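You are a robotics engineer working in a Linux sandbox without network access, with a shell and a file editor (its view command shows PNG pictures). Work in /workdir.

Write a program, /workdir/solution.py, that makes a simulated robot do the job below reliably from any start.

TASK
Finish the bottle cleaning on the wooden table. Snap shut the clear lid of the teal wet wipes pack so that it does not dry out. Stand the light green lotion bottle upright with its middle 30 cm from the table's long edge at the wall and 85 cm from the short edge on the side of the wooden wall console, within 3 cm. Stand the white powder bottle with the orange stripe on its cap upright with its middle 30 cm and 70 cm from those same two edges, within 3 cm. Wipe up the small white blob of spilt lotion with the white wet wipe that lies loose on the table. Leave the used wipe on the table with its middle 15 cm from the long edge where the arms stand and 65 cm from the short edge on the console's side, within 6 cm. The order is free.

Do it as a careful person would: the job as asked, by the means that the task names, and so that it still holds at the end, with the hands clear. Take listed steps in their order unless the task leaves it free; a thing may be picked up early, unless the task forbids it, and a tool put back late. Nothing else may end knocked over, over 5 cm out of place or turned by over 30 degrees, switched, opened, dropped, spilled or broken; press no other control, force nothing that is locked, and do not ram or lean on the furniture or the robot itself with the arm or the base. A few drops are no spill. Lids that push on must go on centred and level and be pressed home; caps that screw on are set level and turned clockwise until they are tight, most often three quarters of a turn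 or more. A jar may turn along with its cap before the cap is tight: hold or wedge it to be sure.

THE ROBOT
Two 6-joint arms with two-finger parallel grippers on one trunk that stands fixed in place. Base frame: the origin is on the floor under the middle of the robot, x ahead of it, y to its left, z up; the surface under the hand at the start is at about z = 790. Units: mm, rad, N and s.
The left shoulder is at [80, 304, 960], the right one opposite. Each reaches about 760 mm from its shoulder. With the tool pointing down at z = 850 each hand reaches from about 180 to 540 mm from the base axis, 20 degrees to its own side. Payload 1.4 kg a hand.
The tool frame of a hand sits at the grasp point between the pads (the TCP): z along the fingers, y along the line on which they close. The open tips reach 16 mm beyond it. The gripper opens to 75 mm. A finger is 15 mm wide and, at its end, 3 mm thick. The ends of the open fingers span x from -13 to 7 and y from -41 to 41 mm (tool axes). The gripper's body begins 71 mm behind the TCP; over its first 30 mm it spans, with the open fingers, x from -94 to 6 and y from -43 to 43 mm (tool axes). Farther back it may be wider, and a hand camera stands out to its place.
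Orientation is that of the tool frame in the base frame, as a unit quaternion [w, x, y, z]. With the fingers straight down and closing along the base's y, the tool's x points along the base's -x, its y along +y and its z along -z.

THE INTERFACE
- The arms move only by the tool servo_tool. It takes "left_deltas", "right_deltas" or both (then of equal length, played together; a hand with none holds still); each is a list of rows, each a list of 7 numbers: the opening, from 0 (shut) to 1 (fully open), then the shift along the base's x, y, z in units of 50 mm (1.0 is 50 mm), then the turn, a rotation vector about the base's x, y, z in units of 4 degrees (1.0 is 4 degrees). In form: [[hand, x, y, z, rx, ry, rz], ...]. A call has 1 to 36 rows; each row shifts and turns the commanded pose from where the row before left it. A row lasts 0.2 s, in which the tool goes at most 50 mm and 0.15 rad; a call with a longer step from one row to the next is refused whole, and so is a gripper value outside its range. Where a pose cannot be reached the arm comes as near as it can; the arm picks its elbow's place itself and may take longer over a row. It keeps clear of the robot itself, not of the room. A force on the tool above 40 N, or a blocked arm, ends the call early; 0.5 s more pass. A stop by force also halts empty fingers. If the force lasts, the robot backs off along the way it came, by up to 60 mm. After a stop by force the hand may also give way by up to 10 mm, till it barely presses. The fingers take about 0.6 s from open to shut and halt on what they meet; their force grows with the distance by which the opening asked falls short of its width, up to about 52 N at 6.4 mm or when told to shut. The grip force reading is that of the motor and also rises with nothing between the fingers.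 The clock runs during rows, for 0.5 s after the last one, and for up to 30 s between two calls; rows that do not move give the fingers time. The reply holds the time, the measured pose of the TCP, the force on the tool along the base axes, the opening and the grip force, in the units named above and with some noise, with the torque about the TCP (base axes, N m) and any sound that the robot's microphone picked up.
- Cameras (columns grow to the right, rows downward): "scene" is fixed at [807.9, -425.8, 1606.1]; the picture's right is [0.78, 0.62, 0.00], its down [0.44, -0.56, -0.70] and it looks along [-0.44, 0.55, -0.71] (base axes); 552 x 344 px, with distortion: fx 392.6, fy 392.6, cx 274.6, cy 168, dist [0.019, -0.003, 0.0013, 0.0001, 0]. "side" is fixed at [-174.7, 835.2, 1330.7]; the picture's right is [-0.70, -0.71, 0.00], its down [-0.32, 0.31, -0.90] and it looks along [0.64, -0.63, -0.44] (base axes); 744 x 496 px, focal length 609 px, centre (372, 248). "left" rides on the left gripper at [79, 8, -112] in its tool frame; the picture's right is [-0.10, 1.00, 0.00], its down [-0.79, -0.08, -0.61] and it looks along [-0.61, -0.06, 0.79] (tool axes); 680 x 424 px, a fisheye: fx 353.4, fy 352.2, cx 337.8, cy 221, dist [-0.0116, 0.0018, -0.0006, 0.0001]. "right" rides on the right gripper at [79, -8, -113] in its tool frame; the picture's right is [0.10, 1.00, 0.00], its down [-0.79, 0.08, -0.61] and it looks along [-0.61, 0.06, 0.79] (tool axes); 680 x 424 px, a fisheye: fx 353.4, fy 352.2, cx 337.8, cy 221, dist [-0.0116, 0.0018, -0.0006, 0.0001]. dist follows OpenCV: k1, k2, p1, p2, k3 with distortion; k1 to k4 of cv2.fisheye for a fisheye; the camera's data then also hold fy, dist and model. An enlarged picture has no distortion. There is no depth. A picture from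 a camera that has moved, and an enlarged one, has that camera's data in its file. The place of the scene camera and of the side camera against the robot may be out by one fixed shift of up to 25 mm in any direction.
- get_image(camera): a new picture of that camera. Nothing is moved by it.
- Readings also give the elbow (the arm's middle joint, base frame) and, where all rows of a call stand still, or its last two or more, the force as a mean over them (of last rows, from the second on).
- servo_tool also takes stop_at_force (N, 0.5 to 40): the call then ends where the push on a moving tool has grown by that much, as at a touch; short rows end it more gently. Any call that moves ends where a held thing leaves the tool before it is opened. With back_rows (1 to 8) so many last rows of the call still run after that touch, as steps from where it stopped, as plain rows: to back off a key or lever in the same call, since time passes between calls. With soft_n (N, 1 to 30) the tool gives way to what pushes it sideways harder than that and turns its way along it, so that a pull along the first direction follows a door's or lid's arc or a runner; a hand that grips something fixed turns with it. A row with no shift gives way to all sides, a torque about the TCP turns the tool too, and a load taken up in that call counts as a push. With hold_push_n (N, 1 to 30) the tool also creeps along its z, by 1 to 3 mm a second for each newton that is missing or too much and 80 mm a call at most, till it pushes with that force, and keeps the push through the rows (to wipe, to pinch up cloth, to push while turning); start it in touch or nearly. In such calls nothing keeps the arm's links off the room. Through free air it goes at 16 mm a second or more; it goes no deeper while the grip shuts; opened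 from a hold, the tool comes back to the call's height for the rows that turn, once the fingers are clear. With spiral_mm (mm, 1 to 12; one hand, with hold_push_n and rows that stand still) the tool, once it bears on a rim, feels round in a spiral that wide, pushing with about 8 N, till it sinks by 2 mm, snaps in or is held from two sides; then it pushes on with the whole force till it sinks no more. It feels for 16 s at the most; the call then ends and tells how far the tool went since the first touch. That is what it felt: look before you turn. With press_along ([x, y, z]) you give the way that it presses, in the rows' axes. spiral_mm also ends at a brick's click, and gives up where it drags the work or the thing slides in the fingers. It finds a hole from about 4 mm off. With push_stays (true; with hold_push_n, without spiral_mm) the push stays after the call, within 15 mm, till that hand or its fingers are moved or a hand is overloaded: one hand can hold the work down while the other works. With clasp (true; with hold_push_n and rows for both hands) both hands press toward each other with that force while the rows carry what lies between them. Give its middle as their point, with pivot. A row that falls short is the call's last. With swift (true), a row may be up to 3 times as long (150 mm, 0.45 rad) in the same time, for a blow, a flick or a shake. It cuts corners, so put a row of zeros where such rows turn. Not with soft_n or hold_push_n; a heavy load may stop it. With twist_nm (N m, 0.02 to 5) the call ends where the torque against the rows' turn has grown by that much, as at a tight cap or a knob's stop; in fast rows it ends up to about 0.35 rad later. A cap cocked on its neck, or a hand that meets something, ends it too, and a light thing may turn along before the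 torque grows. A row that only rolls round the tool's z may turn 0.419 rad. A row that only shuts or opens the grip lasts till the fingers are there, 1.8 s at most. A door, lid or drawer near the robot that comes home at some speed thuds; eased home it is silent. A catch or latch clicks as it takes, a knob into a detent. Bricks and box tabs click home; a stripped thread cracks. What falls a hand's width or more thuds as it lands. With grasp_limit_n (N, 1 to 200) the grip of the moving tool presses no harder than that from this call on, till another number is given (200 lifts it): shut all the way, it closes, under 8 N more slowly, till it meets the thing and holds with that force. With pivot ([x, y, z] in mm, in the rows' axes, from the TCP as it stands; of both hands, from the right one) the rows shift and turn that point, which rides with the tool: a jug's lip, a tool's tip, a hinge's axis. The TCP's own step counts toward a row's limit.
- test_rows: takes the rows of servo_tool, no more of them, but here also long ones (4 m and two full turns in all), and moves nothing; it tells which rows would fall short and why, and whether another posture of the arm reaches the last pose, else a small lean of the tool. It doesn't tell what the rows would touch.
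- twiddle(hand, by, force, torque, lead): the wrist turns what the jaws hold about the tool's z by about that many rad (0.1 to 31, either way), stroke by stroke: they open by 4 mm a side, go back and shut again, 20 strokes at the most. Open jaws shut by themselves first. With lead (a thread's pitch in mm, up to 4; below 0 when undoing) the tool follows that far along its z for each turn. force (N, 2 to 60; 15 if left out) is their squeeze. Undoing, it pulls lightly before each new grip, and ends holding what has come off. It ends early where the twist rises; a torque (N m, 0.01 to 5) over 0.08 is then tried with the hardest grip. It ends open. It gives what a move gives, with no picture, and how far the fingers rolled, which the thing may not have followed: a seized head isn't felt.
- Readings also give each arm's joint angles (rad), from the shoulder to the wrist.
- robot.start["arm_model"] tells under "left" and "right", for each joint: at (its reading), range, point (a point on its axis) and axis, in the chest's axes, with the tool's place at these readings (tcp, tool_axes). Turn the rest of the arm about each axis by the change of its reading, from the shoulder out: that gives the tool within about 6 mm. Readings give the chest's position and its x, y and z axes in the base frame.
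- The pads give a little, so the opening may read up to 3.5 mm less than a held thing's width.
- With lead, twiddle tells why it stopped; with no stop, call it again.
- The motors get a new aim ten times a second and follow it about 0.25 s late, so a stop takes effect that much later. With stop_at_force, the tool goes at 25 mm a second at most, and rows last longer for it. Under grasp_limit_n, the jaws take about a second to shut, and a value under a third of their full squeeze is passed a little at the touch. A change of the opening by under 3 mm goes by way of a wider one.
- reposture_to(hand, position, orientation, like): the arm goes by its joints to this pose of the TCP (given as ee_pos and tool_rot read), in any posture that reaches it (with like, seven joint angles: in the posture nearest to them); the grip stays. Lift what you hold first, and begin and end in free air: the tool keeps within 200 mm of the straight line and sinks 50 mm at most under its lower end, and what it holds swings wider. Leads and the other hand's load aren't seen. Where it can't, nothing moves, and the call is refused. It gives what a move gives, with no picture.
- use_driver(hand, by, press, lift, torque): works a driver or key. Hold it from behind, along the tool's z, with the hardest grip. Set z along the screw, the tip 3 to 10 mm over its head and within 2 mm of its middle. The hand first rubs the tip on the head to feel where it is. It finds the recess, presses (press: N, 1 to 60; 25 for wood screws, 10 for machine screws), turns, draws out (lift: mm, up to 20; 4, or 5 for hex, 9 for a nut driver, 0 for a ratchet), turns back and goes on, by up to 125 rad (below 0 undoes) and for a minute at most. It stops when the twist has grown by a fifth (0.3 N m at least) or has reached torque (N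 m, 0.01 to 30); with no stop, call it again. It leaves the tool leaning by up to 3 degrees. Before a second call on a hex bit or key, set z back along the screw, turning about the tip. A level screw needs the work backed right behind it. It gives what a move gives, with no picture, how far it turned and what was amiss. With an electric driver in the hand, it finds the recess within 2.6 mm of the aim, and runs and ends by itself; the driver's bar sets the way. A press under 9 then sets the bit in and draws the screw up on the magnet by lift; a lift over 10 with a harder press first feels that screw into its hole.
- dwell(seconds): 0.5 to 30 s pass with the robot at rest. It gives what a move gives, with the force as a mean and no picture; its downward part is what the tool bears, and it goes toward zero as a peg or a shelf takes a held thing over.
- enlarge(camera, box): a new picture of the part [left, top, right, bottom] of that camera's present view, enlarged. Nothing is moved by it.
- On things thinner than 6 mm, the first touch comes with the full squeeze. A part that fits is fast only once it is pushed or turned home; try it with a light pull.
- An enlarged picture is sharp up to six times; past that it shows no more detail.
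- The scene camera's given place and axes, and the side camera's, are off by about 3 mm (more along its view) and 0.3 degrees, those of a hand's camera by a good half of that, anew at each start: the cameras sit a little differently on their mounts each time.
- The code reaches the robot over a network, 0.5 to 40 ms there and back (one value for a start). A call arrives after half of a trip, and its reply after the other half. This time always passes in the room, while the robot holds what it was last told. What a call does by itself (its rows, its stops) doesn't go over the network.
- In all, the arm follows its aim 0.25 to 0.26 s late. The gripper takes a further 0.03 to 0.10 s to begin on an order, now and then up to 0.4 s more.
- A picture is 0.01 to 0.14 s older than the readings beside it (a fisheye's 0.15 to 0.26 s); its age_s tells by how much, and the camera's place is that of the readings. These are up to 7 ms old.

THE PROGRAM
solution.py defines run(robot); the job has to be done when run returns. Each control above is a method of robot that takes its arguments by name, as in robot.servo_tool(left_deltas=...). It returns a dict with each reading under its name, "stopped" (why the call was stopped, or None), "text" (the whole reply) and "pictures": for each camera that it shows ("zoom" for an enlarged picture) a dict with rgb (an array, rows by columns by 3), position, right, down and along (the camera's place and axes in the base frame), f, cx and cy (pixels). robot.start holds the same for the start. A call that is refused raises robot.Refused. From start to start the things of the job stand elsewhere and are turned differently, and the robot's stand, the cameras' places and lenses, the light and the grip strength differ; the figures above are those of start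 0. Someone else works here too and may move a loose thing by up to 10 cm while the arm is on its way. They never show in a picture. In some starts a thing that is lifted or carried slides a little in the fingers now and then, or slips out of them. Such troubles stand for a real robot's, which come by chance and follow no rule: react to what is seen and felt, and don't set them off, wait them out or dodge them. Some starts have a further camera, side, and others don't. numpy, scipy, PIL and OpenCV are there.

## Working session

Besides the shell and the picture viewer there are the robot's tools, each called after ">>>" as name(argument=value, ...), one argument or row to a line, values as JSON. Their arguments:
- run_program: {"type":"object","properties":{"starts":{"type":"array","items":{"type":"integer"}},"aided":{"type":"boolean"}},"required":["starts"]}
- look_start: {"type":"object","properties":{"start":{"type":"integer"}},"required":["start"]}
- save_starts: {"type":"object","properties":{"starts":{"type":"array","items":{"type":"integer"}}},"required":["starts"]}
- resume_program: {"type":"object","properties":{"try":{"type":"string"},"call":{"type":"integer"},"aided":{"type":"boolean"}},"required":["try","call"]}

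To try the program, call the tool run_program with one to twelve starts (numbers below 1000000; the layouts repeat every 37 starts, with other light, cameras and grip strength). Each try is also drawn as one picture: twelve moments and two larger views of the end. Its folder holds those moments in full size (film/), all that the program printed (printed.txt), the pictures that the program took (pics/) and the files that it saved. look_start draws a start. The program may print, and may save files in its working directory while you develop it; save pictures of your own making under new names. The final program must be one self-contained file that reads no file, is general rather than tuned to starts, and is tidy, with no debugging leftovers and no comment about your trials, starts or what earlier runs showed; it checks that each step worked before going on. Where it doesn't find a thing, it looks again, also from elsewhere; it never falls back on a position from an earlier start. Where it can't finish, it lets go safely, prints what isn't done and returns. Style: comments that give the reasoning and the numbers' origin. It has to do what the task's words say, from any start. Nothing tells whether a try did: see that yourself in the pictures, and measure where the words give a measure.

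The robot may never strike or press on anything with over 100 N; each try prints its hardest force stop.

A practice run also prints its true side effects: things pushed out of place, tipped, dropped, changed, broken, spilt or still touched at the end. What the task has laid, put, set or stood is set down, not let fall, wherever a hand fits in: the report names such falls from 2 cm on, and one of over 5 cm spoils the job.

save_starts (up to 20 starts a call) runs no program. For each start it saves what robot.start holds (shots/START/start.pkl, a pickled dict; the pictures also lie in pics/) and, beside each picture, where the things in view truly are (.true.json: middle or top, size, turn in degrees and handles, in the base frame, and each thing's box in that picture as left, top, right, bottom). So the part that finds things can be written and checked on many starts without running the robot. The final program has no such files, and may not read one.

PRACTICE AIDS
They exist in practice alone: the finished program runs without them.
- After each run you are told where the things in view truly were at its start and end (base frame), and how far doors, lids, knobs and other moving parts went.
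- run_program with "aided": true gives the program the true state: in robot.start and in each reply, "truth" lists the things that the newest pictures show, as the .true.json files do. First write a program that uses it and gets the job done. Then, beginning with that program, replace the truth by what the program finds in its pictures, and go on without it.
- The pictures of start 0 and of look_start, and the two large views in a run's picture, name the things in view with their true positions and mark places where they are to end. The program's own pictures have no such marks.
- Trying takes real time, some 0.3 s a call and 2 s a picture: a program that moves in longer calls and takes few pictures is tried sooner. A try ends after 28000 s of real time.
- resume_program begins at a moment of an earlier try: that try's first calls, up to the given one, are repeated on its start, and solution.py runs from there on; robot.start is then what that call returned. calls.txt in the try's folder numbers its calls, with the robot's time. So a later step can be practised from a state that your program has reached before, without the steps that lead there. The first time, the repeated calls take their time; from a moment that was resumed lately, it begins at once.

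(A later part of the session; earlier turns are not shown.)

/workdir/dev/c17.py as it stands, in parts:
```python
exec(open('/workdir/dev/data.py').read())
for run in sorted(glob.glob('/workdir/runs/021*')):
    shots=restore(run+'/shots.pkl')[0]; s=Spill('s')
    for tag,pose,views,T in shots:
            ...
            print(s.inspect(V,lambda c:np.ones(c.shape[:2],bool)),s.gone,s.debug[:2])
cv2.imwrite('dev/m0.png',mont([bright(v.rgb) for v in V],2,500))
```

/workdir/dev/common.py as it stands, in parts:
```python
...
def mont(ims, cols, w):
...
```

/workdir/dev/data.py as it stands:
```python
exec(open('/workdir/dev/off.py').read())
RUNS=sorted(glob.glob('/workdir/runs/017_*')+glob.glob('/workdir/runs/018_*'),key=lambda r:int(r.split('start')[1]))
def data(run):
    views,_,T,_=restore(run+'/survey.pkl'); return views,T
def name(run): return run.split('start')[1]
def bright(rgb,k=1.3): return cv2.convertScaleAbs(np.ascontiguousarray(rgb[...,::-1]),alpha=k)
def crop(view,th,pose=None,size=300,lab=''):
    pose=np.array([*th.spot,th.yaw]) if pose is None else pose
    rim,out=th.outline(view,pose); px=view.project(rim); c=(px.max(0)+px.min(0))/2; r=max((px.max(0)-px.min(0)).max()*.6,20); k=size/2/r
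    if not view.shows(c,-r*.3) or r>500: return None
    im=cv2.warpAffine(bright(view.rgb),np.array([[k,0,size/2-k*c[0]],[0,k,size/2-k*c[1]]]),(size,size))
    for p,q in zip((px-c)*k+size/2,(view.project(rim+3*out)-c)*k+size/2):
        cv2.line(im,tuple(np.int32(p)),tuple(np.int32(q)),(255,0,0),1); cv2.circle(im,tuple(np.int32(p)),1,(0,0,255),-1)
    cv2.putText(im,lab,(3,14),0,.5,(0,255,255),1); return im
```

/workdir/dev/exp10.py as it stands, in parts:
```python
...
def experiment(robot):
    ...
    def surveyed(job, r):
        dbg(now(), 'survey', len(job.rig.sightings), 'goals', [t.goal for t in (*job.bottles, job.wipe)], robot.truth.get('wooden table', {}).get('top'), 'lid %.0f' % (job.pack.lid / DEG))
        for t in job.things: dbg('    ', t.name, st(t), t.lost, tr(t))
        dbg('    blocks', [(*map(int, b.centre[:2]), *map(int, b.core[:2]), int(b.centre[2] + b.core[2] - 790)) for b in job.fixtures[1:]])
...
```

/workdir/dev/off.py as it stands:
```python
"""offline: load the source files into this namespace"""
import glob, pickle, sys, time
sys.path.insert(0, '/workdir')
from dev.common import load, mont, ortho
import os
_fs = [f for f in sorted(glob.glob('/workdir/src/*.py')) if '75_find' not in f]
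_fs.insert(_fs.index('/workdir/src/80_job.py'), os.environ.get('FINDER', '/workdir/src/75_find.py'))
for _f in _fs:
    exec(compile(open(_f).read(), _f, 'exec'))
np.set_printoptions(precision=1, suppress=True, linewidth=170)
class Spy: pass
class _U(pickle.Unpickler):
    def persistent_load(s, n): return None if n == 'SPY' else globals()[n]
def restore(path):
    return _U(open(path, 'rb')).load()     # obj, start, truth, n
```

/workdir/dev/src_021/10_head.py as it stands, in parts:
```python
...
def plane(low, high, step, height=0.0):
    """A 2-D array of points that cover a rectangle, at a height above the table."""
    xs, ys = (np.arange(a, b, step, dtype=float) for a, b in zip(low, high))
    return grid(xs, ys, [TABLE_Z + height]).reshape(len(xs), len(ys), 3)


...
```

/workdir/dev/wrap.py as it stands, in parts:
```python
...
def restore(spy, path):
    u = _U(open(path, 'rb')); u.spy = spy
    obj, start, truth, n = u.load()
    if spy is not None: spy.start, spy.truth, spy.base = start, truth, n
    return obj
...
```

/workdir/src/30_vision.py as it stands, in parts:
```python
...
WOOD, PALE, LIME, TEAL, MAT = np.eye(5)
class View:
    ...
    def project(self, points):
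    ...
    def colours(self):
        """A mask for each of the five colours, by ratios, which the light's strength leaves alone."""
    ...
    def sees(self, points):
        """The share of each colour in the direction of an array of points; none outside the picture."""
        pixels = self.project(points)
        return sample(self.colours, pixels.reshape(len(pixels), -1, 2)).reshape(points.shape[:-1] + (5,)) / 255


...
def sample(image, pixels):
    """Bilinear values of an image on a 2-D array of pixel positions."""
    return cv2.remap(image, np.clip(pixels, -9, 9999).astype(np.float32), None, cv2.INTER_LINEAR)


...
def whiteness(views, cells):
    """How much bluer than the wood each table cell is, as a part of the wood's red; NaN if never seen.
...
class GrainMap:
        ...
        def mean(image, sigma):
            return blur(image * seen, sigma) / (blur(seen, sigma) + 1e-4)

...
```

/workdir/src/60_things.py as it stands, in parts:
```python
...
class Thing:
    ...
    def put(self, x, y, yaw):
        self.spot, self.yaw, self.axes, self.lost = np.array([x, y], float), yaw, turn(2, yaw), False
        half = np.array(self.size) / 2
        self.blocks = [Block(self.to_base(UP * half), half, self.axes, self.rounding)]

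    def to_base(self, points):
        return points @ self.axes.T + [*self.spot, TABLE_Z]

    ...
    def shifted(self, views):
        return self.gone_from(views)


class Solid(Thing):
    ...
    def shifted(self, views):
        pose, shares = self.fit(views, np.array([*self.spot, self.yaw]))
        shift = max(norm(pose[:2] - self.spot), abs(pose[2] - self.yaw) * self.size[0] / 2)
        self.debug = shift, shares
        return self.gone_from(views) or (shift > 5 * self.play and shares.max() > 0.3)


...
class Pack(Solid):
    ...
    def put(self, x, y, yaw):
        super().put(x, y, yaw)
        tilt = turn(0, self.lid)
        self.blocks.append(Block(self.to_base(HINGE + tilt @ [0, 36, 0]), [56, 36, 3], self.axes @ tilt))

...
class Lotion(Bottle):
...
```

```bash
cd /workdir && cat > dev/c18.py <<'EOF'
exec(open('/workdir/dev/data.py').read())
# compact store of all views of the runs given
for run in sorted(glob.glob('/workdir/runs/02[12]*')):
    if not os.path.exists(run+'/shots.pkl'): continue
    shots=restore(run+'/shots.pkl')[0]
    print(name(run),len(shots),[(k,s[0][:12],len(s[2])) for k,s in enumerate(shots)][:0], [ (np.median(v.rgb[v.colours[...,0]>0],0)).astype(int).tolist() for v in (shots[0][2][4],shots[0][2][10],shots[0][2][18])])
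EOF
python3 dev/c18.py
cat > dev/c16.py <<'EOF'
exec(open('/workdir/dev/data.py').read())
ims=[]
for spec in sys.argv[1:]:
    run,ks=spec.split(':'); run=glob.glob('/workdir/runs/02*_start'+run)[-1]
    shots=[s for s in restore(run+'/shots.pkl')[0] if s[0].startswith('inspect')]
    for k in ks.split(','):
        tag,pose,views,T=shots[int(k)]
        cx,cy,_=T['wooden table']['top']; cells=plane([cx-80-160,cy-250-160],[cx-80+160,cy-250+160],1.25)
        for v in views[:2]:
            im=bright(sample(v.rgb,v.project(cells)),1.3); cv2.putText(im,name(run)+':'+k,(3,14),0,.5,(0,255,255),1); ims.append(im)
        w=whiteness(views[:2],cells); im=cv2.merge([np.uint8(np.clip(np.nan_to_num(w,nan=-.2)+.2,0,.6)*420)]*3); im[w>.12,0]=0; ims.append(im)
cv2.imwrite('dev/m0.png',mont(ims,6,256))
EOF
python3 dev/c16.py 9:0,1,2,3 53:0,1,2,3,4,5 24:0,1
```

```text
0 11 [] [[115, 84, 44], [104, 71, 22], [93, 65, 21]]
2 11 [] [[116, 73, 22], [119, 80, 25], [108, 73, 23]]
1 15 [] [[109, 74, 24], [107, 74, 23], [95, 62, 18]]
100 84 [] [[105, 66, 19], [110, 74, 21], [105, 69, 20]]
1030 13 [] [[128, 87, 33], [131, 86, 24], [107, 72, 21]]
24 13 [] [[93, 63, 17], [97, 66, 19], [102, 64, 19]]
3 13 [] [[121, 81, 36], [118, 80, 23], [112, 74, 22]]
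40011 13 [] [[90, 60, 18], [106, 69, 20], [105, 71, 23]]
5 13 [] [[120, 81, 26], [119, 80, 23], [121, 78, 24]]
53 38 [] [[101, 70, 29], [112, 76, 24], [93, 64, 19]]
64 66 [] [[116, 80, 27], [123, 83, 25], [125, 86, 28]]
9 44 [] [[114, 79, 32], [123, 83, 26], [125, 83, 27]]
```

View /workdir/dev/m0.png

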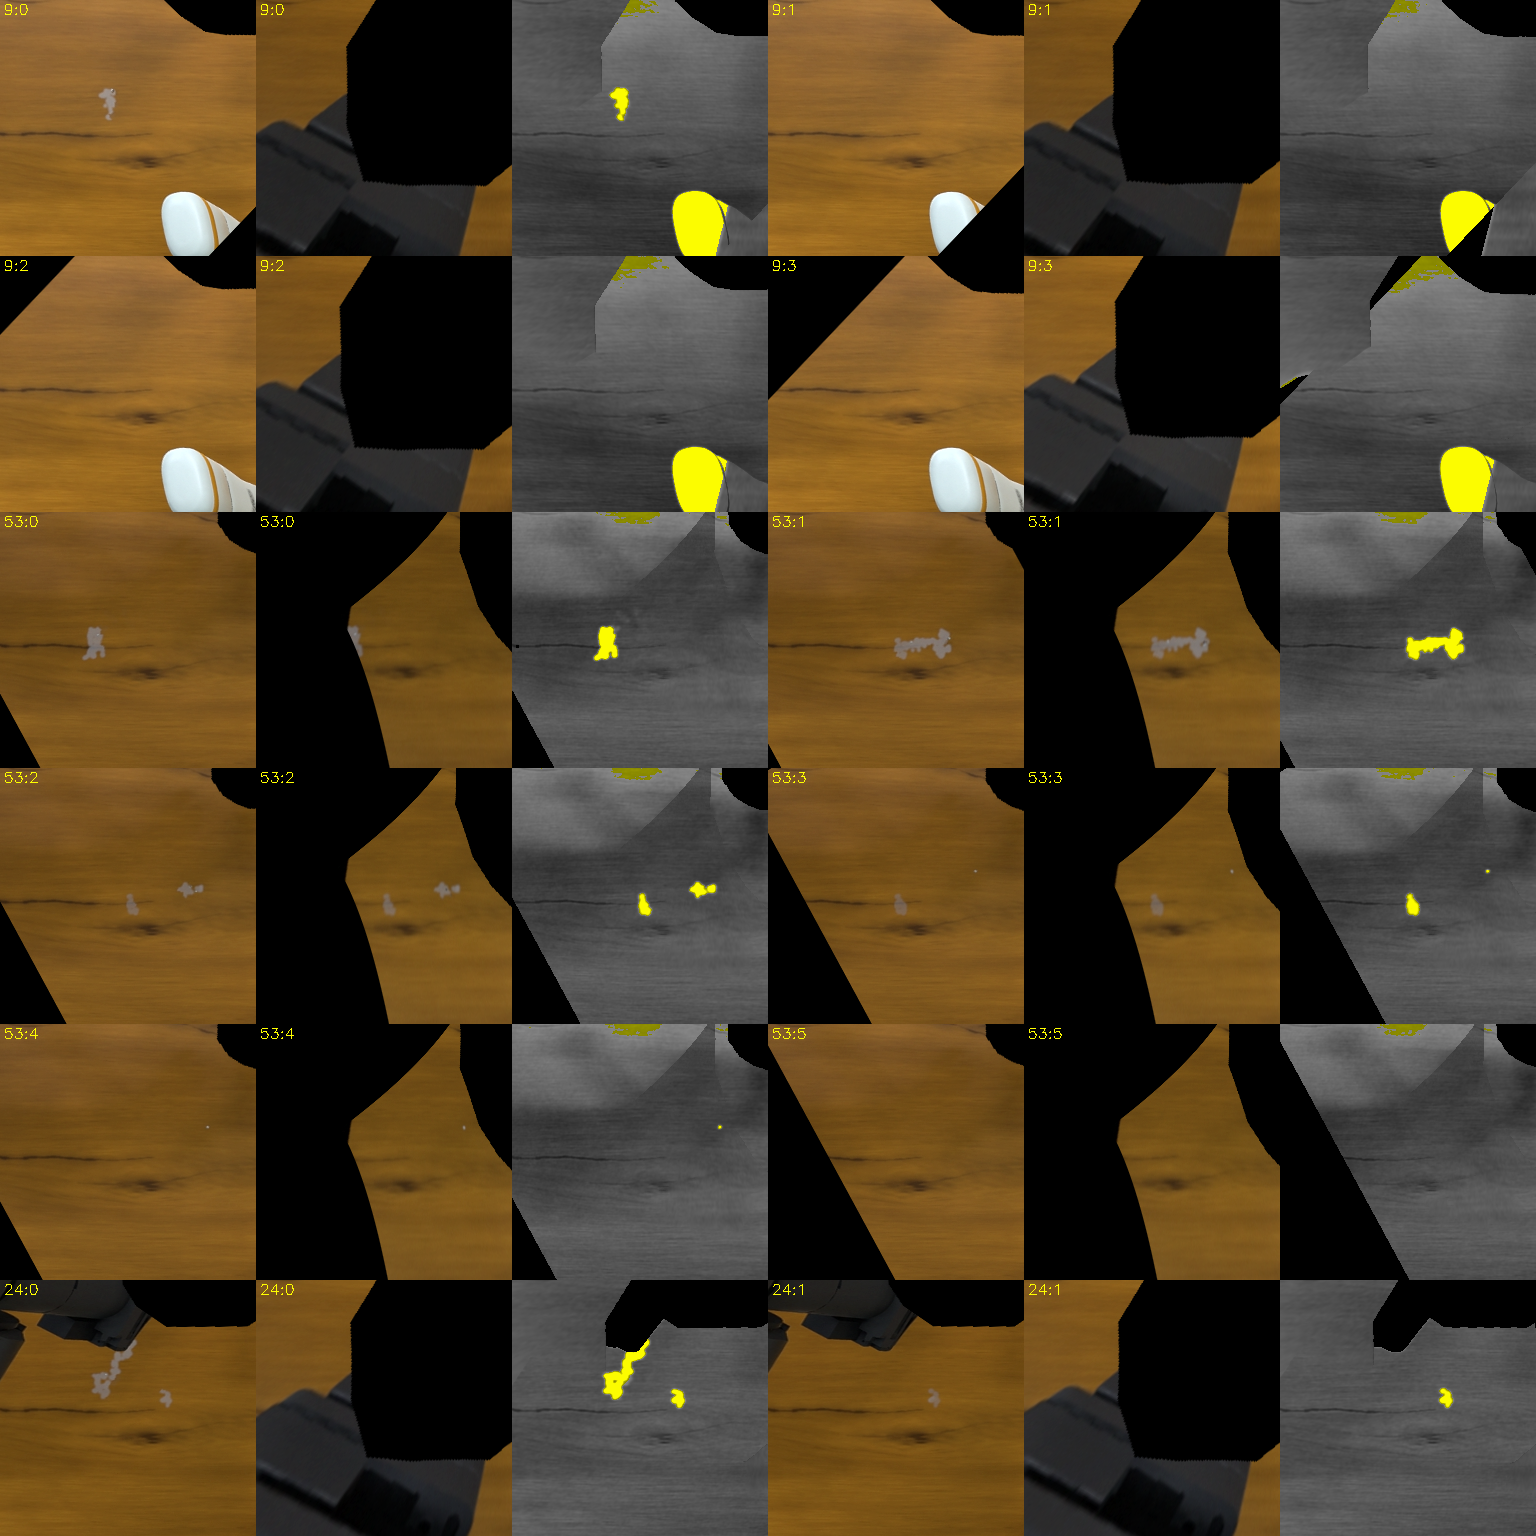

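```bash
cd /workdir
cat > dev/c19.py <<'EOF'
exec(open('/workdir/dev/data.py').read())
ims=[]
def classes(v):
    c=v.colours>0; im=np.zeros(v.rgb.shape,np.uint8)
    for k,col in enumerate([(0,90,160),(255,255,255),(0,255,0),(255,200,0),(0,90,0)]): im[c[...,k]]=col
    return im
shots=restore('/workdir/runs/022_start100/shots.pkl')[0]
print([(k,s[0],len(s[2])) for k,s in enumerate(shots)][:22])
k=[k for k,s in enumerate(shots) if s[0]=='shifted lotion bottle'][0]
tag,pose,views,T=shots[k]; b=Lotion('l'); b.put(*pose); print(b.shifted(views),b.debug,[(v.sees(b.to_base(b.core))@WOOD).mean() for v in views])
for v in views: ims+=[bright(v.rgb),classes(v)]
shots=restore('/workdir/runs/022_start64/shots.pkl')[0]
k=[k for k,s in enumerate(shots) if s[0]=='locate wipes pack'][0]
tag,pose,views,T=shots[k]
for v in views: ims+=[bright(v.rgb),classes(v)]
cv2.imwrite('dev/m0.png',mont(ims,4,380))
EOF
python3 dev/c19.py; for s in runs/02[12]*; do grep -m3 -E '^     (lotion|powder|wet wipe)' $s/dev.txt | sed -E 's/ yaw.*//; s/False true//' | tr -s ' ' | tr '\n' ' '; echo; done
```

```text
[(0, 'survey', 25), (1, 'survey', 25), (2, 'shifted wipes pack', 2), (3, 'locate lotion bottle', 2), (4, 'locate lotion bottle', 3), (5, 'locate lotion bottle', 4), (6, 'locate powder bottle', 2), (7, 'locate powder bottle', 3), (8, 'shifted wipes pack', 2), (9, 'locate lotion bottle', 2), (10, 'locate lotion bottle', 3), (11, 'locate powder bottle', 2), (12, 'shifted wipes pack', 2), (13, 'locate wipes pack', 2), (14, 'shifted lotion bottle', 2), (15, 'locate lotion bottle', 2), (16, 'locate lotion bottle', 3), (17, 'locate lotion bottle', 4), (18, 'shifted lotion bottle', 2), (19, 'locate lotion bottle', 2), (20, 'locate lotion bottle', 3), (21, 'locate lotion bottle', 4)]
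True (np.float64(24.548642844596074), array([ 0.8, -0.1])) [np.float64(0.08333333333333333), np.float64(0.0)]
 lotion bottle [288.3 529. ] 90 [281.0, 527.0, 877.0]  powder bottle [414.8 624. ] 90 [407.0, 623.0, 863.0]  wet wipe [336.9 142.7] -170 [324.0, 134.0, 794.0] 
 lotion bottle [261.2 176.9] 89 [271.0, 176.0, 877.0]  powder bottle [472.8 250.7] 91 [482.0, 248.0, 863.0]  wet wipe [ 319.7 -157.5] -169 [324.0, -166.0, 794.0] 
 lotion bottle [565.7 137.2] 89 [577.0, 136.0, 877.0]  powder bottle [648.9 77.6] 92 [660.0, 77.0, 863.0]  wet wipe [ 368.6 -159.8] -171 [374.0, -166.0, 794.0] 
 lotion bottle [434. 83.3] 90 [429.0, 87.0, 877.0]  powder bottle [494.7 33.5] 88 [489.0, 36.0, 863.0]  wet wipe [ 382.3 -111.2] -171 [374.0, -116.0, 794.0] 
 lotion bottle [372.1 146.6] 89 [381.0, 144.0, 877.0]  powder bottle [481. 203.1] 91 [490.0, 199.0, 863.0]  wet wipe [ 320.6 -156.7] -173 [324.0, -166.0, 794.0] 
 lotion bottle [392.5 405.3] 85 [392.0, 403.0, 877.0]  powder bottle [511.9 425.6] 95 [512.0, 423.0, 863.0]  wet wipe [ 328.6 -159.3] -172 [324.0, -166.0, 794.0] 
 lotion bottle [334. 415.] 88 [331.0, 414.0, 877.0]  powder bottle [397.9 377.2] 87 [395.0, 377.0, 863.0]  wet wipe [328.8 -59.4] -171 [324.0, -66.0, 794.0] 
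 lotion bottle [298.7 508.6] 90 [291.0, 506.0, 877.0]  powder bottle [442.4 541.4] 91 [434.0, 539.0, 863.0]  wet wipe [388. -7.2] -173 [374.0, -16.0, 794.0] 
 lotion bottle [321.1 403.6] 87 [324.0, 402.0, 877.0]  powder bottle [437.8 461.8] 87 [440.0, 460.0, 863.0]  wet wipe [375. -7.3] -171 [374.0, -16.0, 794.0] 
 lotion bottle [365.6 494.3] 86 [357.0, 494.0, 877.0]  powder bottle [447.2 472.2] 87 [438.0, 473.0, 863.0]  wet wipe [333.5 39.4] -172 [324.0, 34.0, 794.0] 
 lotion bottle [424.9 275.6] 90 [418.0, 278.0, 877.0]  powder bottle [553.5 202.8] 94 [547.0, 206.0, 863.0]  wet wipe [ 333.4 -109.6] -169 [324.0, -116.0, 794.0] 
 lotion bottle [466.9 5.3] 89 [472.0, 12.0, 877.0]  powder bottle [516.7 117.6] 88 [520.0, 124.0, 863.0]  wet wipe [ 370.8 -215.2] -170 [374.0, -216.0, 794.0] 
 lotion bottle [416.2 344.5] 89 [425.0, 343.0, 877.0]  powder bottle [583.8 370.9] 92 [592.0, 370.0, 863.0]  wet wipe [ 318. -158.6] -171 [324.0, -166.0, 794.0] 
 lotion bottle [365.4 349.7] 87 [357.0, 353.0, 877.0]  powder bottle [411.7 243.8] 88 [404.0, 247.0, 863.0]  wet wipe [333.3 -62.2] -172 [324.0, -66.0, 794.0] 
```

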